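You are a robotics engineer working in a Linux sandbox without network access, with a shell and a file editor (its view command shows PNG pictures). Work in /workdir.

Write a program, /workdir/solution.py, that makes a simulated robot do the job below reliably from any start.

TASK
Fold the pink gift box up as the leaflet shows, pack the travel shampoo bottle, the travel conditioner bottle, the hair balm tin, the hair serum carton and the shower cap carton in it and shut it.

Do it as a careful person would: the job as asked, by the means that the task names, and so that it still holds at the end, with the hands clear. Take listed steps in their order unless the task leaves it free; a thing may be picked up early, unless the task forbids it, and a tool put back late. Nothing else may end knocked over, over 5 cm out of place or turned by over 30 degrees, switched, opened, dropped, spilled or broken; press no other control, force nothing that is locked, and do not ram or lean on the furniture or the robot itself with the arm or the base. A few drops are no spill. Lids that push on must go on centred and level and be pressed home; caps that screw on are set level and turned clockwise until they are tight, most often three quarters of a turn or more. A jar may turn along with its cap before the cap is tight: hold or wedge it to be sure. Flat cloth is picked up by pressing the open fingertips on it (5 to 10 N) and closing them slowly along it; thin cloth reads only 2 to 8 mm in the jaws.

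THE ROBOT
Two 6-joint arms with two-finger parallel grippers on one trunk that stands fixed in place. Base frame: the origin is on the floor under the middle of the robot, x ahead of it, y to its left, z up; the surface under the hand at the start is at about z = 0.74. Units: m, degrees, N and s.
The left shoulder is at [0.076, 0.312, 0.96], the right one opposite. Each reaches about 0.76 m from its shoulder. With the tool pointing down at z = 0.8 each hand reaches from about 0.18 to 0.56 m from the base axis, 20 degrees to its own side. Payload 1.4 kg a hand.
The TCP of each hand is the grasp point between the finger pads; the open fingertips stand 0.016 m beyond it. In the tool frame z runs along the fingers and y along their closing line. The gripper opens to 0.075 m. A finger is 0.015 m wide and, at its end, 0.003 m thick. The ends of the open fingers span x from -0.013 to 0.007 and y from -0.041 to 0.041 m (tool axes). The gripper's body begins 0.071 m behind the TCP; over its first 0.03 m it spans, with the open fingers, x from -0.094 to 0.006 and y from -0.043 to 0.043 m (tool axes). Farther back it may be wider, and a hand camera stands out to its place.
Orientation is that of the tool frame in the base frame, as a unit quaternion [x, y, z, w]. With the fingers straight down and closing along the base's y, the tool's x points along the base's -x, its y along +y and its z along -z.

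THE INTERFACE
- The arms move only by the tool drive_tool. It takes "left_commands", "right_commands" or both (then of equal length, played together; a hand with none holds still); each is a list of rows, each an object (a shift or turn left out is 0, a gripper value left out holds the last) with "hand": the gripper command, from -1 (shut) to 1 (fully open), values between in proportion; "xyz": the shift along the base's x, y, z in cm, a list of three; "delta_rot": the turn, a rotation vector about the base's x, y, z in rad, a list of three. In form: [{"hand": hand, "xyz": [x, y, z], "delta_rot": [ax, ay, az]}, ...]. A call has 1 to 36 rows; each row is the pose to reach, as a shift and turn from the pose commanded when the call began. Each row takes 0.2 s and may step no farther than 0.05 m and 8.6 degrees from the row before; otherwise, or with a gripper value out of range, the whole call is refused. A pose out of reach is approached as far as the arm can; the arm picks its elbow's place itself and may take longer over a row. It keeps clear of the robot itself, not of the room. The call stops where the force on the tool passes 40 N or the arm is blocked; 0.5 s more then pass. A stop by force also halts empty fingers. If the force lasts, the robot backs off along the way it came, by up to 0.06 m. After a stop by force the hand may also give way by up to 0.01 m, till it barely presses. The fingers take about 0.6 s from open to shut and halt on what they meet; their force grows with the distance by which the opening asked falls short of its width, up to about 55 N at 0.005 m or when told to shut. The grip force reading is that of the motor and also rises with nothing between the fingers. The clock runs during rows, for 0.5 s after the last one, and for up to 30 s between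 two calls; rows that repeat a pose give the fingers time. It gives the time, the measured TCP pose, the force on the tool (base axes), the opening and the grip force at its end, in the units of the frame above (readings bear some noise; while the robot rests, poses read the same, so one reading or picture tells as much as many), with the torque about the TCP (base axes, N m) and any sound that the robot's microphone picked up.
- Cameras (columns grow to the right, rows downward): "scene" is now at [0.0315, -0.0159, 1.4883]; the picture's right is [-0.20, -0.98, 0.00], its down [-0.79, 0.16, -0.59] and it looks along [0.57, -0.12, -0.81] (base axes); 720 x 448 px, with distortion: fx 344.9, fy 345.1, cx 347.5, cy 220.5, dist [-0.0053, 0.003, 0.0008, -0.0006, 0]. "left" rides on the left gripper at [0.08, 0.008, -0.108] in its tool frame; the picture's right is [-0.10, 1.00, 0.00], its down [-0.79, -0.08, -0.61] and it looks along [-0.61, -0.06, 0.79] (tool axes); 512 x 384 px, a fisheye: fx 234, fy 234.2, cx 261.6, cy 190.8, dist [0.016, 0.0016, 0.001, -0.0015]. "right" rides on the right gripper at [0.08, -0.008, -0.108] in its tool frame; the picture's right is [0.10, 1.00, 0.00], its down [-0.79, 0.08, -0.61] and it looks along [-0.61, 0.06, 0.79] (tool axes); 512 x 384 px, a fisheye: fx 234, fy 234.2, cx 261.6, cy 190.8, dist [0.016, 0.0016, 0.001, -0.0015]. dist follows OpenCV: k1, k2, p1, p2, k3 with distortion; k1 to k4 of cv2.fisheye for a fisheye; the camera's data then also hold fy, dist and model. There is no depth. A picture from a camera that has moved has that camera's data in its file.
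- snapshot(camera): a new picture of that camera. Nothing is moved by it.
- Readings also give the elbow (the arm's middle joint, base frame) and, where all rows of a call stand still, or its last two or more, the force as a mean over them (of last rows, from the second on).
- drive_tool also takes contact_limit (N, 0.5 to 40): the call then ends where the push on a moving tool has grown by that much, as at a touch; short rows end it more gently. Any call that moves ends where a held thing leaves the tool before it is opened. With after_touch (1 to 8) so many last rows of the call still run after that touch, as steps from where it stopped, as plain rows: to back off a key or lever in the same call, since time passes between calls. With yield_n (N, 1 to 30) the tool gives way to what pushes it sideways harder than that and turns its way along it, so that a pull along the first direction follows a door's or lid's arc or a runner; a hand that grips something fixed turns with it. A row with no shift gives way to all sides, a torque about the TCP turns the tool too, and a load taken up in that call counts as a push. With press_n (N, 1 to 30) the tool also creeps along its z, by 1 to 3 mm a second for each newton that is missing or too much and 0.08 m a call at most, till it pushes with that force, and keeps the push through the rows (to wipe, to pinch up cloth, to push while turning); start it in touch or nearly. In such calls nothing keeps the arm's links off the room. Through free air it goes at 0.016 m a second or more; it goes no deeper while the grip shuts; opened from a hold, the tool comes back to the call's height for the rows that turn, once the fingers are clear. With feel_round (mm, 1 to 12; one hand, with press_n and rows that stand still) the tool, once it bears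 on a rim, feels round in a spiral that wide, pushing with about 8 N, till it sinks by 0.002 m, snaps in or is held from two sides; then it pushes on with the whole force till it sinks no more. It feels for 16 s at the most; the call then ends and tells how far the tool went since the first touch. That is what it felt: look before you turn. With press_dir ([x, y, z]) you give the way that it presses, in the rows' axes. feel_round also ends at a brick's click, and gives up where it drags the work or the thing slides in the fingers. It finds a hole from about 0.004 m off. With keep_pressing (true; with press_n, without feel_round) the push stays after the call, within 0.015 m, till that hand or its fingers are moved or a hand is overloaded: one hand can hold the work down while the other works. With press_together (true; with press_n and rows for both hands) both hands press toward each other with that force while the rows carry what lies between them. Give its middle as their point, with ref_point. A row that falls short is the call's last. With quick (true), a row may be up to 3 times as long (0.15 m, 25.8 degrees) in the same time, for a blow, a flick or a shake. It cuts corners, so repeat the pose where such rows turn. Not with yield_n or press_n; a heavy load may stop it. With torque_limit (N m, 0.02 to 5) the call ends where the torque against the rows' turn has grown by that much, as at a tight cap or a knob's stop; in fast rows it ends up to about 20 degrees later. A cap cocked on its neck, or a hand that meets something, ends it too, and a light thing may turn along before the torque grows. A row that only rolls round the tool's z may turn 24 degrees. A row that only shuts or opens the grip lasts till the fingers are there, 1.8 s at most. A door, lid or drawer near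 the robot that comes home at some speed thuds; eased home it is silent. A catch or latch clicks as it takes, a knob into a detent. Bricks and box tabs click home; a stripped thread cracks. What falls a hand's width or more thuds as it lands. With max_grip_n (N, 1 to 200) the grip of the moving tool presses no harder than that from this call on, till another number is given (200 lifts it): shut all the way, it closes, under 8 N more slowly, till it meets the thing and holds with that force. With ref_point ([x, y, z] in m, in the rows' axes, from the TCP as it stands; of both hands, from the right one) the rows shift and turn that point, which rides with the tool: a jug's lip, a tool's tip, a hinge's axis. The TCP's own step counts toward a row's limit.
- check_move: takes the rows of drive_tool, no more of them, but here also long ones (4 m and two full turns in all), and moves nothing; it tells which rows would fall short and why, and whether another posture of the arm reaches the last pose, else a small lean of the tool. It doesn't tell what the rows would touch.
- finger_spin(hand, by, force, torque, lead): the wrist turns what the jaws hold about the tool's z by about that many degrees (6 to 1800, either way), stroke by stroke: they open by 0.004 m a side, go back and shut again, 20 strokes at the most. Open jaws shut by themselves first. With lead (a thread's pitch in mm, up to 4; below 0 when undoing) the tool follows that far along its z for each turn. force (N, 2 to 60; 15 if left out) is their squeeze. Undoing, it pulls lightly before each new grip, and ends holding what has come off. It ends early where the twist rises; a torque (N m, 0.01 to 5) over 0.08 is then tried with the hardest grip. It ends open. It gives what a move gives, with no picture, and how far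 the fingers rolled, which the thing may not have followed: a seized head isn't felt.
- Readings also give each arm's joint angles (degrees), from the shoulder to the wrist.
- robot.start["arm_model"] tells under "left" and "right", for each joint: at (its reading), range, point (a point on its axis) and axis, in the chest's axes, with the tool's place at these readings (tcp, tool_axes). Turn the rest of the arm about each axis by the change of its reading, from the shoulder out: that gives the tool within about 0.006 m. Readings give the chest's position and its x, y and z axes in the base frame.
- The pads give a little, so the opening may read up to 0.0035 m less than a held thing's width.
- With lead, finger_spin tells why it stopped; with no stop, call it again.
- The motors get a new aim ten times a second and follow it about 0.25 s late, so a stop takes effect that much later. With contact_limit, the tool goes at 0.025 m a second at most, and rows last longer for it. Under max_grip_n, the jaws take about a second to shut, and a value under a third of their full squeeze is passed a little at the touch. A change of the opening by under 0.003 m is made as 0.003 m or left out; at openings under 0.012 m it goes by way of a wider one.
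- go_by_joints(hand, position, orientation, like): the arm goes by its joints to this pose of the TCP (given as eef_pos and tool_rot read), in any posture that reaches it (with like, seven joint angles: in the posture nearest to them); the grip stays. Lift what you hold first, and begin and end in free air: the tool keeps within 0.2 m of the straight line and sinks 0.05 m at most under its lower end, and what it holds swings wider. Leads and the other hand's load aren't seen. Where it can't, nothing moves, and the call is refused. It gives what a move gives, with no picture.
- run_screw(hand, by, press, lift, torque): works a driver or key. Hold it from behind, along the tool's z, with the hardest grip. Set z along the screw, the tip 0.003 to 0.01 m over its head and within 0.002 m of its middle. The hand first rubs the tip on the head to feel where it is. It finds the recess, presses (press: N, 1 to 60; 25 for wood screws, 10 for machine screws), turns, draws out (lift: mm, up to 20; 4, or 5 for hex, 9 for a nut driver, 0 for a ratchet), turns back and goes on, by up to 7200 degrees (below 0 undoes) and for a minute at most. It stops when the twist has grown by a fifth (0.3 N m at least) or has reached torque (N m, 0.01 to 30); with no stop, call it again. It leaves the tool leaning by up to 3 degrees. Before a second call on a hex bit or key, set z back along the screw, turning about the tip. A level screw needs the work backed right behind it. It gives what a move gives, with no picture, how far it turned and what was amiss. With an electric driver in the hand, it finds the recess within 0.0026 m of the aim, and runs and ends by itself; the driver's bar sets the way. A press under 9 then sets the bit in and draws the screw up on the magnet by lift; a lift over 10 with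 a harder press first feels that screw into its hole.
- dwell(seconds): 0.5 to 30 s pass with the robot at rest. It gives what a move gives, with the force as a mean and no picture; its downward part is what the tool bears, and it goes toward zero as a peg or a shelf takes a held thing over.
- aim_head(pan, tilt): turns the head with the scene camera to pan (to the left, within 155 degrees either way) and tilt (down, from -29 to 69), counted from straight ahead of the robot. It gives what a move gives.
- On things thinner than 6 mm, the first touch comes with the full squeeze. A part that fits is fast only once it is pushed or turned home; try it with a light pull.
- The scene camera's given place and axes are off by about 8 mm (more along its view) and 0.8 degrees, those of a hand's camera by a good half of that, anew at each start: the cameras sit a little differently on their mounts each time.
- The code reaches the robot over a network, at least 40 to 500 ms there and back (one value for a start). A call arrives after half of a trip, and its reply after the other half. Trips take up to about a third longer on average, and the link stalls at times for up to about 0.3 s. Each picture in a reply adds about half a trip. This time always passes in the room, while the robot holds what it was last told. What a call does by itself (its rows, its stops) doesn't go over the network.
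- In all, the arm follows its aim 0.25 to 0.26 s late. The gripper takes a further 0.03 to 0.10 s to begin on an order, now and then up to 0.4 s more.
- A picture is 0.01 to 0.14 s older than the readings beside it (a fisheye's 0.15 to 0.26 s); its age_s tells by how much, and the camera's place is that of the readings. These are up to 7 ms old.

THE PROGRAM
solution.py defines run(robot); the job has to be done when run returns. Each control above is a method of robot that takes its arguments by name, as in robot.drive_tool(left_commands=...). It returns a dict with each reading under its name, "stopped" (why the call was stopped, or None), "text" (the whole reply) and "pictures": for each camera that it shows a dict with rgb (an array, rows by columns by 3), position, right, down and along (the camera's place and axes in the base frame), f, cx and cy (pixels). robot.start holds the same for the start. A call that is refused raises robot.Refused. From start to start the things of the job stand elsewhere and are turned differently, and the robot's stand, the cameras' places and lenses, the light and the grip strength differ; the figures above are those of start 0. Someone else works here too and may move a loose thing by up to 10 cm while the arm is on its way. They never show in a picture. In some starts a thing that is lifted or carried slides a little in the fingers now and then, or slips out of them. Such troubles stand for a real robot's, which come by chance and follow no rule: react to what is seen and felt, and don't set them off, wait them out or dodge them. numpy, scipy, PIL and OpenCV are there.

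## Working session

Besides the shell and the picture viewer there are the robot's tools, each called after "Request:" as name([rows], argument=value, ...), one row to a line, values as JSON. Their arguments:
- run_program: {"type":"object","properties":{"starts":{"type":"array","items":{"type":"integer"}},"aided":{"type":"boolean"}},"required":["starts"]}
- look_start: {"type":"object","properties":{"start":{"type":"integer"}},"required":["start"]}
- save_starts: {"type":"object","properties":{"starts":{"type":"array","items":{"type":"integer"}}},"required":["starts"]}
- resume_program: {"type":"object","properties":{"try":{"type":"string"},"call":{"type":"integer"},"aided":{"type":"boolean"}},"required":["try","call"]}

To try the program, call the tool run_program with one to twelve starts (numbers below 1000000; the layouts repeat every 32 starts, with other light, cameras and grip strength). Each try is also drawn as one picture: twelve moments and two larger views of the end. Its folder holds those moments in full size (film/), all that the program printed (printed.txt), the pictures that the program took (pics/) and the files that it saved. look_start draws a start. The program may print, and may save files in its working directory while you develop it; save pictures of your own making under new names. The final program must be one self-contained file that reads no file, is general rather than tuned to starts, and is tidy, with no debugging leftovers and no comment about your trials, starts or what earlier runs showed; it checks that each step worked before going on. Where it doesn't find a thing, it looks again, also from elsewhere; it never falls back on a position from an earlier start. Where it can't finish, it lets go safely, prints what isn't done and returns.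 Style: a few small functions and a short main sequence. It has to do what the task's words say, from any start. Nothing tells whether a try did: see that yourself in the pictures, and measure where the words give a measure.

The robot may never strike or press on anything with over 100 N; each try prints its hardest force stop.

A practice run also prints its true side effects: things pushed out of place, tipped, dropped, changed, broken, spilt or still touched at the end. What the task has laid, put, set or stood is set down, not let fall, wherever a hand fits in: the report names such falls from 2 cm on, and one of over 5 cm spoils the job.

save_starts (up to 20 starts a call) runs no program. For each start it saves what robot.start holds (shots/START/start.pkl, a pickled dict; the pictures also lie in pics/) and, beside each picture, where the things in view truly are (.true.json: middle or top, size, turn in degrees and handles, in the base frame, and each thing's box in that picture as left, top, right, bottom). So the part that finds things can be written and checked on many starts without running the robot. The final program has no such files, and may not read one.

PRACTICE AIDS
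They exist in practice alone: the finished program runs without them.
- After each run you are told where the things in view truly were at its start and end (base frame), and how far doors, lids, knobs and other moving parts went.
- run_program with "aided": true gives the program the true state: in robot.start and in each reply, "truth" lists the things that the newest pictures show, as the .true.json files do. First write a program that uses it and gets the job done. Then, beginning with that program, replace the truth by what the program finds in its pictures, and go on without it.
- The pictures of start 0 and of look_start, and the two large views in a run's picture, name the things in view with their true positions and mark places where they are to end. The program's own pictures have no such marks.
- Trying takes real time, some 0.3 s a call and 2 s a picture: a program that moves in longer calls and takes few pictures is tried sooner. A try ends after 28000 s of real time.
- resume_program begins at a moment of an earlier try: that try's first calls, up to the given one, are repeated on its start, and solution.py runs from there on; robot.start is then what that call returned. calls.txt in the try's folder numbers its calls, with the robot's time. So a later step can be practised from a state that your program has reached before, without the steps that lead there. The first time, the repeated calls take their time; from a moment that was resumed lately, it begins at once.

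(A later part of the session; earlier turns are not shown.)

```bash
cd /workdir; ./sm 069 | sed -E 's/\|0\|1\|2\|3//; s/ real [0-9]+s//' | cut -c1-330
```

```text
069_start8 |4 LS82|5 RS83|6 LF94|7 RF92|8 FW90 WT81 IW98|9 RB94|10 LB88|11 S BW16 LID56 FL-35|12 LID44 LW64|13 RW65|14 FAIL|14 FAIL|14 FAIL|14 FAIL end robot 574s
069_start9 |4 LS84|5 RS84|6 LF94|7 RF93|8 s FW90 WT83 IW96|9 RB94|10 LB89|11 BW15 LID49 FL-51|12 LW65|13 RW65|14 FAIL|14 FAIL|14 FAIL|14 FAIL end robot 754s
069_start10 |4 LS83|5 RS83|6 LF93|7 RF92|8 s FW90 WT82 IW97|9 RB94|10 o LB89|11 S FAIL BW70 LID50|11 S FAIL|11 S FAIL|11 S FAIL end robot 755s
069_start11 |4 FAIL LS16|4 LS82|5 RS83|6 LF98|7 RF92|8 FAIL FW90 WT70 IW108|8 s FAIL FW50 WT52 IW64|8 FAIL WT36|8 FAIL FW36 WT24 IW56 end robot 596s
069_start12 |4 o R S o R S o R S S S S S S FAIL|4 LS83|5 RS84|6 LF95|7 RF92|8 s FW90 WT82 IW97|9 RB93|10 LB88|11 FAIL BW17 LID41 FL-48|11 FL-54|12 LW65|13 RW65|14 FAIL|14 FAIL|14 FAIL|14 FAIL end robot 839s
069_start13 |4 LS82|5 RS83|6 LF94|7 RF93|8 FAIL FW90 WT70 IW108|8 FAIL FW49 WT50 IW64|8 FW90 WT81 IW98|9 RB93|10 LB88|11 FAIL BW68 LID66 FL-47|11 BW26 FL-54|12 LID34 LW65|13 RW66|14 FAIL|14 FAIL|14 FAIL|14 FAIL end robot 838s
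069_start14 |4 LS83|5 RS84|6 LF94|7 RF92|8 FW90 WT81 IW98|9 RB94|10 o o o LB86|11 FAIL BW15 LID41 FL-51|11|12 LW65|13 RW66|14 FAIL|14 FAIL|14 FAIL|14 FAIL end robot 864s
069_start15 |4 FAIL LS15|4 LS83|5 RS83|6 LF95|7 RF92|8 FW90 WT81 IW98|9 RB93|10 LB87|11 FAIL BW45 LID93 FL-54|11 BW58|12 LID41 LW65|13 RW65|14 FAIL|14 FAIL BW19|14 FAIL|14 FAIL end robot 725s
069_start16 |4 S LS82|5 RS83|6 LF94|7 RF92|8 FAIL FW90 WT70 IW108|8 FAIL FW45 WT52 IW64|8 FAIL|8 FAIL end robot 498s
069_start17 |0|1 s|2|3|4 LS83|5 RS83|6 LF94|7 RF93|8 FAIL FW90 WT70 IW108|8 s FAIL|8 FAIL|8 FAIL FW49 WT51 IW65 end robot 638s
069_start18  end robot 320s
069_start19 |4 LS83|5 RS83|6 LF94|7 RF91|8 FAIL FW90 WT70 IW108|8 FAIL FW46 WT53 IW64|8 FAIL|8 FAIL end robot 580s
```

```bash
cd /workdir; for s in 11 16 17 19; do echo "--- $s"; ./lg 069 $s 8 9 | awk '/== ->/{print; exit} /roll_f|press_|set_gr|settle/{print}' | cut -c1-130; done
```

```text
--- 11
200 roll_f1321 l[1 -5 2]F[2 -1 -6]o44 | WT96 IW26 LF93 RF93 LS90
201 roll_f1321 l[1 -9 -3]F[2 0 -4]o34 | IW47 LF91 RF91
202 roll_f1321 l[1 -7 -9]F[3 -4 -3]o26 | IW62 FW89
203 roll_f1322 l[2 -7 -12]F[2 -2 3]o9 | IW109 WT71
204 roll_f1324 l[3 -3 -12]F[-3 3 4]o9
205 set_gr633 l[0 -1 -6]F[1 -1 0]o31 | LS88
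206 roll_f1326 l[3 0 1]F[-3 2 1]o31
207 press_1335 l[0 0 4]F[-2 1 -6]o10
208 press_1336 l[0 -1 1]F[-2 2 -15]o10
209 press_1337 l[-2 0 -1]F[-2 1 0]o10
210 press_1335 l[-1 -1 3]F[2 -1 -4]o10
211 press_1336 l[-2 -2 0]F[1 -1 -14]o10
212 press_1337 l[1 -1 3]F[1 -1 0]o10
213 press_1335 l[-1 0 1]F[0 0 -5]o10
214 press_1336 l[-1 1 -1]F[0 -1 -12]o10
215 press_1337 l[-2 1 -6]F[-3 2 0]o10
216 press_1338 l[-1 1 -3]F[-3 2 0]o38
== -> False RS90 LS88 RF90 LF90 RB-6 FW90 WT70 IW108
--- 16
176 roll_f1321 l[0 -4 3]F[2 -2 -7]o44 | WT95 IW24 LF94 RF94 LS90
177 roll_f1321 l[1 -10 -5]F[0 1 -3]o34 | IW50 FW88 LF90 RF90
178 roll_f1321 l[0 -9 -10]F[2 -2 -3]o29 | IW59
179 roll_f1322 l[1 -7 -11]F[0 0 2]o8 | box[-2 0 4 -1 2] IW110 WT71
180 roll_f1324 l[1 -3 -13]F[-4 4 3]o8
181 set_gr633 l[-3 1 -7]F[-1 1 -1]o30 | box[-2 0 1 0 0]
182 roll_f1326 l[0 2 -1]F[-2 1 0]o30
183 press_1335 l[-1 1 1]F[1 0 -5]o9
184 press_1336 l[-2 1 -1]F[-2 0 -11]o9
185 press_1337 l[-1 1 -5]F[-3 2 1]o9
186 press_1335 l[-2 2 0]F[2 -2 -2]o9
187 press_1336 l[-2 2 -3]F[1 -1 -11]o9
188 press_1337 l[0 0 0]F[-1 2 1]o9
189 press_1335 l[-2 1 0]F[-1 2 -4]o9
190 press_1336 l[-3 1 -2]F[-1 2 -12]o9
191 press_1337 l[-3 2 -6]F[0 1 1]o9
192 press_1338 l[-1 1 -3]F[-1 1 0]o38
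== -> False RS90 LS88 RF90 LF90 RB-4 FW90 WT70 IW108
--- 17
218 roll_f1321 l[0 -4 14]F[0 -2 -10]o44 | WT89 IW14 RF100
219 roll_f1321 l[1 -11 3]F[0 1 -5]o34 | IW40 WT98 LF93 RF92 LS90
220 roll_f1321 l[-4 -4 -11]F[-2 1 -7]o27 | IW58
221 roll_f1322 l[3 -9 -8]F[-1 -1 1]o9 | IW110 WT70 LF90 RF90 LS88
222 roll_f1324 l[4 -4 -8]F[-3 5 4]o9
223 set_gr633 l[-1 -1 -4]F[0 1 0]o30
224 roll_f1326 l[1 0 -4]F[2 -2 1]o30
225 press_1335 l[0 1 3]F[1 -1 -4]o9
226 press_1336 l[-1 1 3]F[-2 0 -14]o9
227 press_1337 l[0 2 -5]F[-2 1 0]o9
228 press_1335 l[-1 2 1]F[1 -1 -3]o9 | IW108
229 press_1336 l[-2 3 0]F[2 -2 -13]o10
230 press_1337 l[-2 3 -10]F[-1 2 0]o9
231 press_1335 l[-5 1 3]F[3 -2 -4]o9
232 press_1336 l[-8 5 -1]F[-1 0 -14]o9
233 press_1337 l[-2 0 -4]F[-2 2 1]o9
234 press_1338 l[0 0 -3]F[1 0 0]o38
== -> False RS90 LS88 RF90 LF90 FW90 WT70 IW108
--- 19
188 roll_f1321 l[0 -5 8]F[2 -1 -8]o44 | WT92 IW15 RF97 LS91
189 roll_f1321 l[0 -10 3]F[1 -1 -6]o32 | IW40 WT98 FW89 LF91 RF91
190 roll_f1321 l[0 -8 -9]F[3 -3 -4]o27 | IW60
191 roll_f1322 l[1 -7 -10]F[4 -3 3]o9 | IW109 WT72 LS88
192 roll_f1324 l[1 -3 -10]F[-3 4 4]o9
193 set_gr633 l[-1 -1 -5]F[0 0 0]o30
194 roll_f1326 l[4 0 4]F[-2 1 0]o30
195 press_1335 l[-2 2 1]F[1 -1 -2]o9
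196 press_1336 l[-2 2 -2]F[-2 1 -13]o9
197 press_1337 l[-1 1 1]F[-1 1 1]o9
198 press_1335 l[-1 2 0]F[-3 2 -3]o9
199 press_1336 l[-2 1 -4]F[-1 2 -12]o9
200 press_1337 l[1 1 -2]F[1 -1 0]o9
201 press_1335 l[-3 2 -1]F[-1 0 -3]o9
202 press_1336 l[-5 1 -5]F[2 -3 -11]o9
203 press_1337 l[-3 2 -6]F[0 -1 0]o9
204 press_1338 l[-1 1 -2]F[-2 1 0]o38
== -> False RS90 LS88 RF90 LF90 RB-3 FW90 WT70 IW108
```

```bash
cd /workdir; for s in 7 3 4; do ./lg 068 $s 11 12 | cut -c1-150 | tail -6; done; for s in 8 10 13; do ./lg 069 $s 11 12 | cut -c1-190 | sed -n 5,11p; done
```

```text
241 raise_1367 l[-6 6 -9]F[1 -2 -9]o8 r[-4 8 1]F[0 1 0]o0 | box[-4 12 1 0 0] LID6
242 raise_1368 r[3 1 4]F[0 1 0]o0 | LID40
243 raise_1370 r[2 0 11]F[0 5 -6]o0 | BW43 LID106
244 raise_1372 r[-2 2 1]F[2 -1 1]o0
 = locate err[5 -31 0] BW81/43 LID59/106
== -> True RS90 LS89 RF90 LF90 RB94 LB87 FW90 WT82 IW98 BW43 LID106
246 raise_1367 l[-7 6 -10]F[4 -3 -7]o9 r[-3 8 1]F[0 1 1]o0 | box[5 8 1 -1 0] LID6
247 raise_1368 r[5 3 5]F[0 1 -2]o0 | LID35 BW74
248 raise_1370 r[7 10 10]F[0 4 -6]o0 | BW90 LID22 LB90
249 raise_1372 r[0 1 0]F[1 -2 0]o0 | BW41 LID18 LB87
 = locate err[-5 -3 0] BW41/41 LID18/18
== -> True RS90 LS89 RF90 LF90 RB94 LB87 FW90 WT82 IW98 BW41 LID18
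283 raise_1367 l[-5 6 -9]F[1 -2 -8]o8 r[-3 8 1]F[0 0 0]o0 | box[-8 -4 2 -1 0] LID8
284 raise_1368 r[-1 0 0]F[1 1 0]o0 | LID20
285 raise_1370 r[4 6 10]F[0 5 -6]o0 | box[-8 -2 1 -1 0] BW91 LID10 LB92
286 raise_1372 r[-1 2 1]F[2 -1 0]o0 | LID7 BW39 LB88
 = locate err[7 4 0] BW38/39 LID8/7
== -> True RS89 LS89 RF90 LF90 RB93 LB88 FW90 WT80 IW101 BW39 LID7
216 raise_1398 r[4 -1 4]F[1 0 0]o0 | LID40
217 raise_1400 r[-3 -73 38]a5F[0 2 -3]o0 | box[1 7 2 1 0] LID56 BW6 STOP stopped in row 10 (right hand): the force on the tool passed its limit at 40 N (
218 settle640 r[0 0 2]F[0 1 -2]o0 | LID53 BW8
219 raise_1402 r[-4 14 4]F[1 1 -1]o0 | LID108 BW37 FL-35
220 raise_1403 r[-2 4 1]F[0 1 1]o0 | BW16 LID56
 = locate err[-1 1 -1] BW30/16 LID37/56
== -> True RS90 LS89 RF90 LF90 RB94 LB88 FW90 WT81 IW100 BW16 LID56 FL-35
283 raise_1397 l[-4 5 -9]F[4 -3 -9]o9 r[-4 9 2]F[0 1 0]o0 | box[1 0 1 -1 0] LID7
284 raise_1398 r[-1 0 -1]F[1 0 0]o0 | LID28
285 raise_1400 r[3 -76 34]a6F[0 2 -3]o0 | box[4 6 2 -1 0] LID42 STOP stopped in row 10 (right hand): the force on the tool passed its limit at 40 N (
286 settle640 r[-1 0 1]F[0 2 -1]o0
287 raise_1402 r[0 4 10]F[2 5 -6]o0 | LID50 BW70
288 raise_1403 r[-1 1 1]F[0 0 0]o0
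 = locate err[-1 2 1] BW24/70 LID20/50
322 raise_1398 r[-1 1 -1]F[1 0 0]o0 | LID22
323 raise_1400 r[-2 2 3]F[0 2 1]o0 | box[-5 9 1 0 0] LID60 BW30
324 raise_1402 r[-1 6 6]F[0 4 -4]o0 | LID66 BW68
325 raise_1403 r[0 3 -1]F[2 -2 1]o0 | FL-47
 = locate err[5 -3 -1] BW22/68 LID32/66
== -> False RS89 LS89 RF90 LF90 RB93 LB88 FW90 WT80 IW100 BW68 LID66 FL-47
327 releas1063 l[-2 6 -4]F[-2 2 1]o9 | box[-4 -2 3 0 1] LID34
```

```bash
cd /workdir; ./lg 069 12 4 5 | cut -c1-230 | head -22; ./lg 069 18 3 4 | grep -vE "travel" | cut -c1-120 | sed -n 8,40p; ./lg 069 14 10 11 | cut -c1-250
```

```text
== 4 fold the far side call 130 robot 309s
 = locate err[-5 -2 0] 
134 fold_f1225 l[0 2 -1]F[0 1 -24]o0
135 lever_1195 r[-1 -2 1]F[2 1 -4]o60
136 lever_1196 l[2 2 -1]F[5 -1 -22]o0 r[-4 2 1]F[-8 3 -4]o61
137 lever_1197 l[1 2 -1]F[4 -1 -23]o0 r[-3 2 1]F[-6 3 -3]o60 | box[-20 3 66 0 44] RS43 LS6 BW12 LID5
138 lever_1199 l[2 2 -1]F[5 -1 -22]o0 r[-54 1 97]a10F[-6 3 -4]o61 | box[-16 2 60 0 39] RS39 right:meet the other 
139 settle640 REFUSED it found no way there; nothing moved
139 settle640 r[3 -3 0]F[1 0 0]o60 | box[6 2 5 0 2] RS2 BW0 LS1 LID0
140 lever_1205 l[-4 9 2]F[0 0 -3]o0 r[-55 1 91]a11F[1 1 0]o60 | box[1 5 5 0 2] RS5 STOP stopped in row 3 (left hand): the force on the tool passed its limit at 42 N (th
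141 settle640 r[0 0 0]F[0 -1 0]o60
142 lever_1195 r[-3 0 2]F[1 0 -3]o60 | box[2 5 3 0 1] RS3
143 settle640 l[0 0 1]F[0 0 0]o0
144 lever_1196 l[-3 9 -2]F[4 -1 -23]o0 r[-8 4 2]F[-6 3 -3]o60 | RS1
145 lever_1197 l[-4 9 -2]F[4 -1 -24]o0 r[0 6 -10]F[-8 1 -2]o60 | box[-22 5 63 0 42] LS6 RS41 FW2 BW13 LID6 right:meet the other 
146 settle640 REFUSED it found no way there; nothing moved
146 settle640 r[3 0 1]F[-2 -1 0]o60 | box[2 5 6 0 3] RS2 FW0 LS0 BW0 LID0
147 lever_1205 l[-11 20 5]a6F[0 -1 -1]o0 r[-62 2 96]a11F[0 -1 -1]o60 | box[0 7 3 -1 1] RS6 STOP stopped in row 3 (left hand): the force on the tool passed its limit at 42 N (th
148 settle640 r[0 1 0]F[-1 0 -1]o60 | box[4 3 4 0 2]
149 lever_1195 r[-1 -1 2]F[3 0 -4]o60 | RS3
150 settle640 l[2 -2 0]F[-1 1 -1]o0 | box[3 4 2 0 0]
151 lever_1196 l[-8 15 -1]a4F[4 -1 -23]o0 r[-6 4 2]F[-7 3 -3]o61 | RS1
 = refit_camera [0 -1 1] [ 0.2 0.2 -0. ] n173
 = refit_camera [-1 -1 -1] [ 0.2 0. -0. ] n141
 = refit_camera [-1 1 -1] [-0.1 -0.1 -0. ] n264
 = calibrate left [-0.6 0.6 0. 1.1 -0.4 0. 0.2 -0.9 0. -1.4 8.2 -1.2 0. -0.1 0.6 0.7 -4.4 -1.6 12. 0.1 0.2 0.1] 3/0.6 f1
 = refit_camera [1 0 2] [ 0.1 -0.2 -0. ] n27
 = refit_camera [1 0 0] [ 0.4 -0.5 0.1] n47
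 = refit_camera [6 -2 2] [-0.4 -0. -0.4] n66
 = refit_camera [1 2 2] [-0.2 -0. 0.2] n38
 = refit_camera [5 0 2] [-0.4 0.2 0.3] n70
 = refit_camera [-4 -5 4] [ 0. -0.1 0. ] n35
 = refit_camera [2 -3 1] [-0.1 0.4 -0. ] n41
 = refit_camera [1 1 1] [-0.1 0.4 0.1] n60
 = refit_camera [-1 -4 2] [ 0.2 0. -0.1] n41
 = refit_camera [-1 1 -1] [-0.1 -0.1 -0. ] n265
 = refit_camera [0 1 1] [ 0.1 -0.1 0.2] n26
 = refit_camera [1 1 1] [ 0.3 -0.4 0.1] n40
 = refit_camera [8 -7 3] [-0.2 0.1 -0.2] n42
 = refit_camera [5 -8 6] [-0.2 0.1 0.2] n29
 = refit_camera [6 -2 3] [-0.7 -0.3 -0. ] n49
 = refit_camera [-1 -8 5] [-0.4 -0.4 -0.1] n38
 = refit_camera [2 1 0] [-0.3 -0.2 0.3] n9
 = refit_camera [3 3 3] [-0.1 -0.2 0.1] n40
 = refit_camera [4 -6 4] [ 0.1 0.1 -0.2] n41
 = refit_camera [0 0 0] [ 0. -0. 0.] n267
 = refit_camera [0 1 2] [ 0.2 -0.2 0.2] n27
 = refit_camera [3 -1 -2] [ 0.8 -0.8 0.7] n29
 = refit_camera [-27 3 12] [1.3 1.7 1.2] n10
 = refit_camera [3 -5 5] [-0.2 -0.2 0.2] n28
 = refit_camera [6 2 5] [-1.3 -0.2 -0.1] n55
 = refit_camera [-2 -9 7] [-0.2 -0.2 -0.1] n37
 = refit_camera [4 -4 0] [ 0.3 -0.5 0.2] n56
 = refit_camera [2 0 2] [ 0. -0.2 0.1] n25
 = refit_camera [3 0 5] [-0.1 0.1 -0.1] n34
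== 10 fold the far back ear call 275 robot 603s
277 sweep_1266 r[1 0 3]F[3 -1 0]o0
278 sweep_1267 r[8 2 3]F[1 1 0]o0 | LB140
279 sweep_1269 r[7 -7 3]F[0 0 0]o0 | LB152 right:meet the other 
280 settle640 r[-2 -1 0]F[1 1 0]o0 | LB149
281 sweep_1269 r[7 -6 3]F[1 1 0]o0 | LB152 right:meet the other 
282 settle640 r[-1 -2 0]F[-1 0 -1]o0 | LB149
283 sweep_1269 r[6 -7 3]F[1 1 -1]o0 | right:meet the other 
284 settle640 r[-1 -1 -1]F[1 0 0]o0 | LB147
285 sweep_1272 r[-2 1 -3]F[0 0 0]o0 | LB86
 = locate err[-3 -6 0] LB95/86
== -> True RS90 LS89 RF90 LF90 RB94 LB86 FW90 WT81 IW100
```

```bash
cd /workdir; ./lg 069 13 8 9 | awk '/== 8/{n++} n>=2' | grep -vE "stand_|press_|releas|take|locate" | cut -c1-140 | head -34;  ./lg 069 19 8 9 | awk '/== 8/{n++} n>=2' | grep -vE "stand_|press_|releas|take|locate" | cut -c1-140 | head -12; ls runs/069_start18/pics | sed -n 30,44p | tr '\n' ' '
```

```text
== 8 fold the front wall call 234 robot 474s
235 travel660 r[1 0 -1]F[1 1 1]o38 | box[-5 4 1 -1 0]
238 set_gr633 r[3 1 2]F[1 -1 -5]o2 | RS89
 = recognise 1 {'front': 52, 'top': 56, 'inner': 56}
242 travel660 l[0 1 2]F[0 0 -1]o75 | box[-5 4 1 -1 0]
243 fold_f1351 l[0 -2 -2]F[2 -3 -3]o44 | IW67 WT52 FW84 RF93 LS86
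244 roll_f1321 l[-2 6 -15]F[1 0 -2]o44 | FW87 IW85 WT66 RF90 LS88
245 roll_f1321 l[-4 -1 -15]F[2 0 -2]o34 | IW88 WT69
246 roll_f1321 l[-4 -4 -13]F[2 -5 -3]o28
247 roll_f1322 l[-2 -4 -13]F[1 -1 5]o8 | box[-4 2 5 -2 2] FW90 IW109 WT71 RS91
248 roll_f1324 l[-2 0 -15]F[0 1 5]o8
249 set_gr633 l[-2 0 -11]F[-1 1 0]o30 | box[-4 2 1 -1 0] RS89
250 roll_f1326 l[1 0 -2]F[-2 1 -1]o30
== -> False RS89 LS82 RF92 LF94 RB-4 FW49 WT50 IW64
262 set_gr633 r[-7 0 2]F[1 1 -7]o35 | box[-1 4 1 -1 0] RS83
== 8 fold the front wall call 269 robot 528s
270 travel660 r[-2 0 2]F[1 -1 0]o38 | box[-5 4 1 -1 0]
273 set_gr633 r[3 2 2]F[1 -1 -6]o2 | box[-3 4 2 -1 0] RS89
276 view:680 scene | box[-5 4 1 -1 0]
 = recognise 1 {'front': 52, 'top': 56, 'inner': 56}
278 fold_f1351 l[2 -3 -2]F[1 -1 -2]o44 | box[-4 2 1 -1 0] IW68 FW84 LF89 LS85
279 roll_f1321 l[-2 4 -17]F[-1 1 -2]o44 | FW88 IW87 WT67 RF90 LS88
280 roll_f1321 l[-3 -1 -15]F[2 -2 -3]o34 | IW90 WT69
281 roll_f1321 l[-3 -5 -14]F[3 -4 -4]o28 | IW87
282 roll_f1322 l[-2 -5 -14]F[0 0 4]o8 | box[-4 2 4 -1 2] FW90 IW108 WT72
283 roll_f1324 l[-2 -1 -16]F[0 0 4]o8
284 set_gr633 l[-2 -1 -18]F[-1 1 0]o30 | box[-4 2 1 -1 0] IW106
285 roll_f1326 l[1 0 -2]F[-1 1 0]o30
== -> True RS89 LS89 RF90 LF90 RB-4 FW90 WT81 IW98
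== 8 fold the front wall call 213 robot 427s
214 travel660 r[-1 -4 0]F[1 1 0]o38 | box[8 -1 1 -1 0]
217 set_gr633 r[2 -1 2]F[-1 -1 -5]o2 | box[7 -1 2 -1 0] RS89
220 view:680 scene | box[10 -1 2 -1 0]
 = recognise 1 {'front': 52, 'top': 56, 'inner': 56}
221 travel660 l[0 0 2]F[0 0 -2]o75 | box[8 -1 1 -1 0]
222 fold_f1351 l[1 -5 3]F[1 -2 -2]o44 | WT46 FW89 LF100 RF91 LS85
223 roll_f1321 l[-1 2 -14]F[-1 1 -1]o44 | FW86 IW84 WT63 RF89 LF89 LS89
224 roll_f1321 l[-3 -3 -16]F[4 -1 -1]o34 | WT69
225 roll_f1321 l[-2 -6 -14]F[1 -2 -2]o28 | IW88
226 roll_f1322 l[-2 -5 -13]F[2 -2 3]o8 | box[8 -2 6 -2 3] FW90 IW110 RS92
227 roll_f1324 l[-2 -1 -13]F[-2 3 3]o8
034_scene.png 036_right.json 036_right.png 039_right.json 039_right.png 041_right.json 041_right.png 044_right.json 044_right.png 046_scene.json 046_scene.png 047_scene.json 047_scene.png 050_left.json 050_left.png 
```

```bash
cd /workdir && wc -l src/* && cat src/f_fold.py
```

```text
  226 src/a_model.py
  245 src/b_see.py
  325 src/c_rig.py
  184 src/d_items.py
  145 src/e_hold.py
  371 src/f_fold.py
   93 src/g_shut.py
   59 src/h_main.py
 1648 total


# ---------------------------------------------------------------- folding
# The card springs back by over a third, so a crease that has to stay is bent far past its angle.

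EDGE = SIDE_X + SIDE_HIGH
SIDE_PUSH = {1: (-.05, .376), -1: (.04, -.3)}   # y of the push on each side, and its slant toward the holder


def outer_pad(s, lean, x, z, push=0, lift=0, press=0, grip=OPEN, up=0):
    """The outer pad at a side's edge. It pushes inward and lifts, while the inner fingertip presses down."""
    (y, slant), axes = SIDE_PUSH[s], down(90, s * lean)
    across = jaw(axes, s * X) * grip / 2
    w = touching(V(s * x, y, z), across - up * axes[:, 2], axes, grip, V(-s * push, push * slant, lift))
    return w._replace(force=w.force - press * Z, torque=w.torque + np.cross(across, press * Z))


def raise_side(rig, hand, s, held, up):
    """Stand up a side whose edge lies against the pad, and bend it over. True if it was bent far enough."""
    def at_edge(angle, lean, push, press=0, grip=OPEN):
        high = SIDE_HIGH * sin(angle) - .001 - .003 * (angle > 40)
        return outer_pad(s, lean, SIDE_X + SIDE_HIGH * cos(angle), high, push, 0, press, grip, up)

    def on_face(angle, push):
        x, z = SIDE_X + radius * cos(angle) + HALF * sin(angle), HALF + radius * sin(angle) - HALF * cos(angle)
        return outer_pad(s, 0, x, z, push * sin(angle), push * cos(angle), grip=.05)

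    def reached():
        tip, axes = rig.pose(hand)
        x, _, z = (tip + jaw(axes, s * X) * rig.opening(hand) / 2) * (s, 1, 1) - (SIDE_X, 0, HALF)
        return heading((x, z)), np.hypot(x, z)

    other, more = OTHER[hand], 0
    rig.move(swing=4, **{other: [held(8)], hand: [at_edge(25, -3, 8, 2), at_edge(38, -12, 9, 3)]})
    for angle, lean, push in ((52, -12, 8.5), (66, -8, 8), (80, -3, 7), (95, 0, 6)):
        if strayed(rig, hand, .035):
            return False
        waypoint = at_edge(angle, lean, push + more, grip=OPEN - (angle - 52) / 1800)
        rig.move(step=.008, **{other: [held(push + more)], hand: [waypoint]})
        behind = s * rig.lag(hand)[0]
        if angle > 60 and behind > .011:
            rig.move(step=.012, **{other: [held(5), held(2), held(0)],
                                   hand: [at_edge(35, -10, 6), at_edge(22, -3, 2), outer_pad(s, 0, EDGE + .01, .015)]})
            return False
        more = np.clip(more + 120 * behind, -2, 4)
    push, radius = 6 + more, np.clip(reached()[1] - .004, .024, .035)
    for angle in (110, 128, 149, 149, 149):
        if strayed(rig, hand, .03):
            return False
        rig.move(step=.008, hold=8 * (angle == 149), **{other: [held(push * sin(angle))], hand: [on_face(angle, push)]})
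        short = angle - reached()[0]
        push = np.clip(push + (1.7 + .09 * short if angle < 149 else .3 * short), 3, 14)
    away = [outer_pad(s, 0, SIDE_X + .018, high, grip=.05) for high in (.04, .075)]
    rig.move(step=.015, **{other: [held(2), held(0)],
                           hand: [on_face(130, .5 * push), on_face(110, .2 * push), on_face(90, 0), *away]})
    return short < 15


def lever_blank(rig, held):
    """Lift the far edge while the near side is held down. That bends the near crease, and the far edge stays up."""
    def pad(x, z, *forces, lean=5):
        return outer_pad(1, lean, x, z, *forces, grip=.06)

    def arc(angle, lift):
        span = EDGE + SIDE_X
        return pad(span * cos(angle) - SIDE_X, span * sin(angle), 8 * cos(angle) + sin(angle),
                   cos(angle) - 8 * sin(angle) + lift, lean=5 - angle / 2.7)

    for _ in range(4):
        rig.move(step=.03, right=[pad(EDGE + .008, high) for high in (.04, .008, .003)] + [pad(EDGE + .008, 0, 0, -3)])
        rig.move(step=.006, left=[held(0), held(8)], right=[pad(EDGE, 0, 3, -3), pad(EDGE, 0, 8, -3)])
        rig.move(hold=5, left=[held(5.6)], right=[arc(angle, 2.5) for angle in np.linspace(7.5, 45, 6)])
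        if not strayed(rig, 'right'):
            rig.move(left=[held(8)], right=[arc(angle, 0) for angle in np.linspace(37, 12, 4)])
            if not strayed(rig, 'right'):
                rig.move(step=.015, left=[held(0)], right=[pad(.136, .048, lean=2)])
                rig.folds['near side'] = 7
                return
        x, _, z = rig.pose('right')[0]
        rig.move(left=[held(0)], right=[pad(x + .06, z + .02, lean=-5), pad(EDGE + .015, .06)])


def side_stands(rig, s):
    rig.folds[f'{NAME[s]} side'] = 82
    locate(rig, f'{NAME[s]} side')
    return rig.folds[f'{NAME[s]} side'] > 60


def fold_far_side(rig):
    def held(push):
        return at(spot, force=(push / 2, -push * SIDE_PUSH[1][1] / 2, -23))

    spot = V(-.125, .05, .003)
    if not near(rig.box, FLAT_PLACE, .025):
        lay_out(rig)
    rig.travel('left', at(spot + .04 * Z, down(90, 0, 5), 0), clear=.07)
    rig.travel('right', outer_pad(1, 5, EDGE + .012, .05, grip=.06), clear=.07)
    if not locate(rig):
        return False
    rig.move(step=.03, left=[at(spot + .04 * Z), at(spot + .008 * Z), at()]
             + [at(spot, force=-press * Z) for press in (3, 8, 13, 18, 22)])
    if 'near side' not in rig.folds:
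        lever_blank(rig, held)
    rig.move(step=.015, right=[outer_pad(1, lean, EDGE + .012, z) for lean, z in ((4, .045), (12, .02), (12, .002))])
    rig.move(step=.006, left=[held(0), held(7)], right=[outer_pad(1, 12, EDGE - .002, .003, push) for push in (3, 7)])
    raised = raise_side(rig, 'right', 1, held, .016)
    if raised:
        rig.move(step=.01, left=[at(spot), at(spot + .03 * Z)])
    return raised and side_stands(rig, 1)


def fold_near_side(rig):
    def held(push):
        return holding(rig, (-push / 2, -push * SIDE_PUSH[-1][1] / 2, -20))

    take(rig, 'far side', FLAT_PLACE)
    rig.folds['far side'] = 89
    rig.travel('left', outer_pad(-1, 2, EDGE + .01, .04), clear=.05)
    rig.move(step=.03, left=[outer_pad(-1, 2, EDGE + .01, high) for high in (.02, .01, .003)]
             + [outer_pad(-1, 2, EDGE + .01, 0, 0, -3)])
    rig.move(step=.006, right=[held(0), held(8)], left=[outer_pad(-1, 2, EDGE - .002, .001, push, -2) for push in (3, 8)])
    return raise_side(rig, 'left', -1, held, .013) and side_stands(rig, -1)


def sweep_ear(rig, hand, s, end, axes):
    """Sweep an ear round with the shut fingers. True if it was bent far enough."""
    corners = V(*[(x, y * half, -high) for high, half, xs in ((0, .003, (.006, -.006)), (.02, .0066, (.006, -.0236)))
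                  for x in xs for y in (1, -1)]) @ axes.T

    def outward(angle):
        return V(s * cos(angle), end * sin(angle), 0)

    def on_ear(angle, push=0, gap=0, up=0):
        along, out = outward(angle + 90), outward(angle)
        contact = corners[np.argsort(corners @ out)[:3]].mean(0)
        return at(V(s * (SIDE_X + .002), end * EAR_Y, .024 + up) + along * (.04 - contact @ along)
                  + out * (HALF + gap - (corners @ out).min()), axes, 0, -push * out)

    name, more = f"{NAME[s]} {'front' if end > 0 else 'back'} ear", 0
    rig.travel(hand, on_ear(0, gap=.02, up=.05), clear=.08)
    rig.move(**{hand: [on_ear(0, gap=.02)]})
    rig.move(step=.02, **{hand: [on_ear(angle, .8 + angle / 120) for angle in (0, 25, 50, 75, 100, 120, 135)]})
    for _ in range(3):
        rig.move(hold=6, **{hand: [on_ear(152, 2.1 + more)]})
        short = rig.lag(hand) @ outward(152)
        more = np.clip(more + 120 * short, -1.5, 3)
    rig.move(step=.02, **{hand: [on_ear(135, 1), on_ear(115), on_ear(95), on_ear(75), on_ear(70, gap=.005, up=.05)]})
    rig.folds[name] = 90
    locate(rig, name)
    return abs(short) < .008 and rig.folds[name] > 60


def fold_far_front_ear(rig):
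    take(rig, 'far side', FLAT_PLACE)
    rig.move(left=[at(V(-.06, .14, .09), down(90)), at(V(-.02, .14, .09), down(225, -27, 22))])
    return sweep_ear(rig, 'left', 1, 1, down(225, -27, 22))


def fold_near_front_ear(rig):
    take(rig, 'near side', FLAT_PLACE)
    rig.folds.update({'far side': 82, 'near side': 89})
    return sweep_ear(rig, 'left', -1, 1, down(235, 8, 18))


def on_inner_wall(front, roll, radius, lean, grip, force, up=0):
    """The leading finger on the inner wall's outer face, with the front wall and the roll at these angles."""
    def way(angle):
        return V(0, cos(angle), sin(angle))

    point = (V(0, FRONT_Y, HALF) + WALL * way(front) + .0068 * way(front + roll / 2) + radius * way(front + roll)
             - HALF * way(front + roll + 90))
    axes = down(180, 0, lean)
    lever = -jaw(axes, Y) * (grip / 2 + (.003 + .19 * up) * (up > 0)) - up * axes[:, 2]
    return touching(point, lever, axes, grip, V(0, *force))


def lift_front_wall(rig):
    """Tip the box to get a finger under the inner wall's edge, and stand the front wall up."""
    def at_edge(front, roll, force):
        return on_inner_wall(front, roll, .0465, 22, 0, force, .017)

    rig.move(step=.025, right=[holding(rig), holding(rig, pitch=7, up=.003)],
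             left=[at(V(0, .15, .09), down(180, 0, 22), 0), at(V(0, .21, .06)), at(V(0, .21, .012))])
    rig.move(step=.008, left=[at_edge(13, 4, (-2, 0)), at_edge(13, 4, (-3, 0))])
    rig.move(left=[at_edge(13, 6, (-3, 1))], right=[holding(rig), holding(rig, (0, 2, -18))])
    rig.move(step=.012, left=[at_edge(30, 20, (-3, 1)), at_edge(50, 30, (-3, 0))])
    for stage in ((70, 36, .034, 22, 0, (-3, -1)), (88, 45, .034, 22, .04, (-2.5, -3)),
                  (90, 72, .034, 22, .06, (-1.5, -5)), (90, 100, .034, 22, .06, (-1, -6))):
        rig.move(step=.01, left=[on_inner_wall(*stage)])


def roll_front_wall(rig):
    """Roll the inner wall over the ears and pinch it against the front wall."""
    for stage in ((90, 130, .036, 18, .044, (-1, -7)), (90, 150, .038, 8, .034, (-2, -8)),
                  (90, 155, .04, 0, .028, (-3, -8))):
        rig.move(step=.01, left=[on_inner_wall(*stage)])
    rig.move(hold=3, left=[at(V(0, EAR_Y, .022), grip=0, force=-3 * Y)])
    rolled = pinches(rig, 'front')
    rig.move(left=[at(V(0, EAR_Y, .024))])
    rig.set_grip('left', .03)
    rig.move(left=[at(V(0, EAR_Y, .072), down(180, -8))])
    return rolled


def press_front_wall(rig):
    """Press on the wall's top till the inner wall's two tabs have clicked home."""
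    for y in (.079, .071, .087):
        top = V(.02, y, .054)
        if rig.clicks < 2:
            rig.move(step=.02, left=[at(top + .02 * Z, down(150, -10, 2), .01), at(top + .006 * Z), at(top, force=-3 * Z)])
            rig.move(left=[at(top, force=-13 * Z)])
            rig.move(left=[at(top), at(top + .025 * Z)])
    rig.move(left=[at(top + .025 * Z, down(180, -12, 5), .038)])


def fold_front_wall(rig):
    flat, sprung, standing = [dict(front=angle, top=roll, inner=roll) for angle, roll in ((0, 0), (52, 56), (90, 90))]
    take(rig, 'near side', FLAT_PLACE)
    state = recognise(rig, flat, sprung, standing) if 'front' in rig.folds else 0
    rig.folds.update(sprung)
    if state == 0:
        rig.clicks = 0
        lift_front_wall(rig)
    elif state == 1:
        rig.travel('left', at(V(0, .135, .052), down(180, 0, 35), OPEN))
        rig.move(step=.01, left=[at(V(0, .058, .054), force=-3 * Y), on_inner_wall(90, 113, .034, 22, .044, (-3, -4))])
    else:
        rig.travel('left', at(V(0, EAR_Y, .08), down(180, -12), .02), clear=.08)
    if state == 2 or roll_front_wall(rig):
        rig.folds.update(standing)
        press_front_wall(rig)
    if rig.clicks >= 2:
        rig.folds.update({name: 90 for name in PANELS if 'side' in name or 'front' in name})
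    return rig.clicks >= 2


def fold_back_ear(rig, s):
    if rig.held and rig.held[0] != 'front':
        release(rig)
        rig.move(right=[at(V(-.09, -.12, .1), down(200, 0, -10))])
    take(rig, 'front', FLAT_PLACE)
    return sweep_ear(rig, 'right', s, -1, down(125, 5, 0) if s < 0 else down(110, 5, -14))


def on_lid(back, lid, along):
    """A point of the lid's outer face with the back wall and the lid at these angles, the ways in and along."""
    def way(angle):
        return V(0, -cos(angle), sin(angle))

    inward, ahead = way(back + lid + 90), way(back + lid)
    return V(0, BACK_Y, HALF) + WALL * way(back) + along * ahead - HALF * inward, inward, ahead


def behind_lid(back, lid, lean, push=0, thrust=0, up=0, along=.167, gap=0):
    """The shut fingers behind the lid. They push across it, and thrust along it toward its crease."""
    point, inward, ahead = on_lid(back, lid, along)
    axes = down(180, -110 * max(point[2] - .03, 0), lean)
    lever = jaw(axes, Y) * (.003 + .22 * up) - up * axes[:, 2]
    return touching(point - .02 * X - gap * inward, lever, axes, 0, push * inward - thrust * ahead)


def raise_back_wall(rig):
    """Tip the box to get a finger under the flap's edge, and stand the back wall and the lid up."""
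    def at_edge(back, lid, *forces):
        return behind_lid(back, lid, -35, *forces, up=.035, along=LID + FLAP)

    take(rig, 'front', FLAT_PLACE)
    rig.move(left=[holding(rig), holding(rig, pitch=-12, up=.002)],
             right=[at(V(0, -.2, .12), down(180, 0, -30), 0), at(V(-.02, -.36, .1), down(180, 0, -35)),
                    at(V(-.02, -.36, .012))])
    rig.move(step=.012, right=[at_edge(7, 4, 0, 1.5), at_edge(7, 4, 0, 2.5)])
    rig.move(left=[holding(rig), holding(rig, (0, -1, -12))], right=[at_edge(7, 4, .5, 2.5)])
    rig.move(step=.025, right=[at_edge(25, 15, .7, 2), at_edge(42, 28, .8, 1.5), behind_lid(55, 40, -30, 1, .5),
                               behind_lid(64, 48, -25, 1)], hold=5)
    rig.move(right=[behind_lid(52, 30, -35), behind_lid(40, 20, -40, gap=.03), behind_lid(42, 20, -40, along=.05, gap=.03),
                    behind_lid(55, 20, -40, along=.03)])
    rig.move(step=.02, hold=15, right=[behind_lid(75, 18, -25, 2, along=.02), behind_lid(90, 15, -15, 4, along=.012)])
    rig.move(right=[behind_lid(80, 15, -20, along=.01), behind_lid(55, 20, -40, along=.03, gap=.01),
                    behind_lid(45, 20, -40, along=.05, gap=.03), behind_lid(45, 20, -40, along=.22, gap=.03),
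                    at(V(0, -.28, .24), down(180, -18, -35))])
    rig.folds.update(back=39, lid=13)
    locate(rig, 'back', 'lid')
    return 25 < rig.folds['back'] < 60 and 0 < rig.folds['lid'] < 40


def roll_wing(rig, s):
    """Pinch a wing of the standing lid from above and roll it over."""
    def on_wing(angle, grip, along=.124, bend=0, back=45, lid=17):
        point, inward, ahead = on_lid(back, lid, along)
        out = s * X * cos(angle) + inward * sin(angle)
        return at(point + HALF * inward + s * WING_X * X + .033 * out,
                  down(180 + angle if s > 0 else -angle, 0, back + lid - 90), grip, torque=s * bend * ahead)

    take(rig, 'front', LID_PLACE)
    rig.move(right=[at(on_wing(0, 0, .24).tip * (0, 1, 1), down(250 - 50 * s, -5, -28), OPEN), on_wing(0, OPEN, .23)])
    locate(rig, 'back', 'lid')
    rig.move(right=[on_wing(0, OPEN, along, back=rig.folds['back'] + 3, lid=rig.folds['lid'] + 2) for along in (.2, .124)])
    rig.move(right=[on_wing(0, 0), at(), at()])
    pinched = rig.opening('right') > .001
    rig.move(hold=3, right=[on_wing(angle, 0, bend=.06 + angle / 700) for angle in np.linspace(21, 126, 6)])
    rig.move(right=[on_wing(96, 0, bend=.1), on_wing(68, 0)])
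    rig.set_grip('right', .04)
    rig.move(right=[on_wing(68, .04, .22)])
    rig.folds[f'{NAME[s]} wing'] = 65 * pinched
    return pinched


def on_tab(crease, inward, azimuth, angle, lean=None, grip=0, push=0, press=0, bend=0, up=0):
    """The outer fingertip on the outer face of a tab of the lid, which lies flat; the tab is bent by the angle."""
    axis, lean = np.cross(Z, inward), angle - 90 if lean is None else lean
    into = inward * sin(angle) + Z * cos(angle)
    point = V(*crease, HALF + up) + .03 * (Z * sin(angle) - inward * cos(angle)) - HALF * into
    lever = (Z * sin(lean) - inward * cos(lean)) * max(grip, 2 * HALF) / 2
    w = touching(point, lever, turn(axis * lean) @ down(azimuth), grip, push * inward - press * Z)
    return w._replace(torque=w.torque + bend * axis)


def fold_flap(rig):
    """Pinch the flap, lay the lid flat by it and lean it over. It keeps a spring that later holds the box shut."""
    def on_flap(back, lid, flap, grip, radius=.029, bend=0):
        point, inward, _ = on_lid(back, lid, LID)
        angle = back + lid + flap
        return at(point + HALF * inward + V(-.035, -radius * cos(angle), radius * sin(angle)),
                  down(180, 0, angle - 90), grip, torque=-bend * X)

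    tab = partial(on_tab, (-.035, BACK_Y - WALL - LID), Y, 180)
    take(rig, 'front', LID_PLACE)
    rig.move(right=[at(on_flap(39, 13, 0, 0, .09).tip, down(240, 0, -35), OPEN), on_flap(39, 13, 0, OPEN, .08)])
    locate(rig, 'back', 'lid')
    rest = rig.folds['back'], rig.folds['lid'], 0
    rig.move(right=[on_flap(*rest, OPEN, .08), on_flap(*rest, OPEN)])
    rig.set_grip('right', 0)
    if rig.opening('right') < .001:
        rig.move(right=[on_flap(*rest, OPEN), on_flap(*rest, OPEN, .09)])
        return False
    rig.move(step=.025, right=[on_flap(30, 8, 30, 0, bend=.1), on_flap(18, 3, 65, 0, bend=.15), on_flap(6, 0, 100, 0, bend=.2)])
    rig.folds.update(back=0, lid=4, flap=66)
    rig.move(step=.01, hold=2, right=[tab(108, bend=.2, up=.005)] + [tab(angle, press=5, bend=.25) for angle in (118, 127)])
    rig.move(right=[tab(100, press=3, bend=.1), tab(84, press=1)])
    rig.set_grip('right', .04)
    rig.move(right=[tab(78, -4, up=.06)._replace(grip=.04)])
    locate(rig, 'back', 'lid')
    return True


def crease_wing(rig, s):
    """Press a wing flat onto the lid, so that it springs back no farther than square."""
    tab = partial(on_tab, (s * WING_X, -.22), -s * X, 270)
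    take(rig, 'front', LID_PLACE)
    over, around = [tab(72, 3 * s - 8, up=up)._replace(grip=.05) for up in (.07, .002)]
    rig.travel('right', over, clear=.08)
    if not locate(rig):
        return False
    rig.move(step=.03, right=[over, around, tab(76, 3 * s - 8, up=.002), at(), at(), tab(90, press=4, bend=.1)])
    if rig.opening('right') > .001:
        rig.move(step=.02, right=[tab(angle, press=5, bend=.25) for angle in (115, 128, 140)])
    if rig.opening('right') < .001 or strayed(rig, 'right', .015):
        rig.withdraw('right', grip=.05)
        return False
    more = 0
    for stages in ([(142, 48, .008, 5.5, 9), (146, 40, .016, 6.5, 10)], [(155, 28, .024, 5.5, 11.5)],
                   [(168, 12, .026, 3.5, 13)], [(178, 0, .026, 1.5, 20)]):
        rig.move(step=.01, swing=5, hold=8 * (stages[0][1] == 0),
                 right=[tab(*stage, push + more, press) for *stage, push, press in stages])
        outward = s * rig.lag('right')[0]
        more = np.clip(more + 120 * outward, -2, 3)
    flat = rig.lag('right')[2] < .006 and abs(outward) < .012
    rig.move(step=.012, right=[tab(160, 10, .03, 2, 6), tab(135, 10, .04, 2, 2), tab(110, 5, .04, 1), tab(95, 0, .04),
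                               tab(90, 0, .04, up=.06)])
    rig.folds[f'{NAME[s]} wing'] = 94 if flat else 76
    return flat
```

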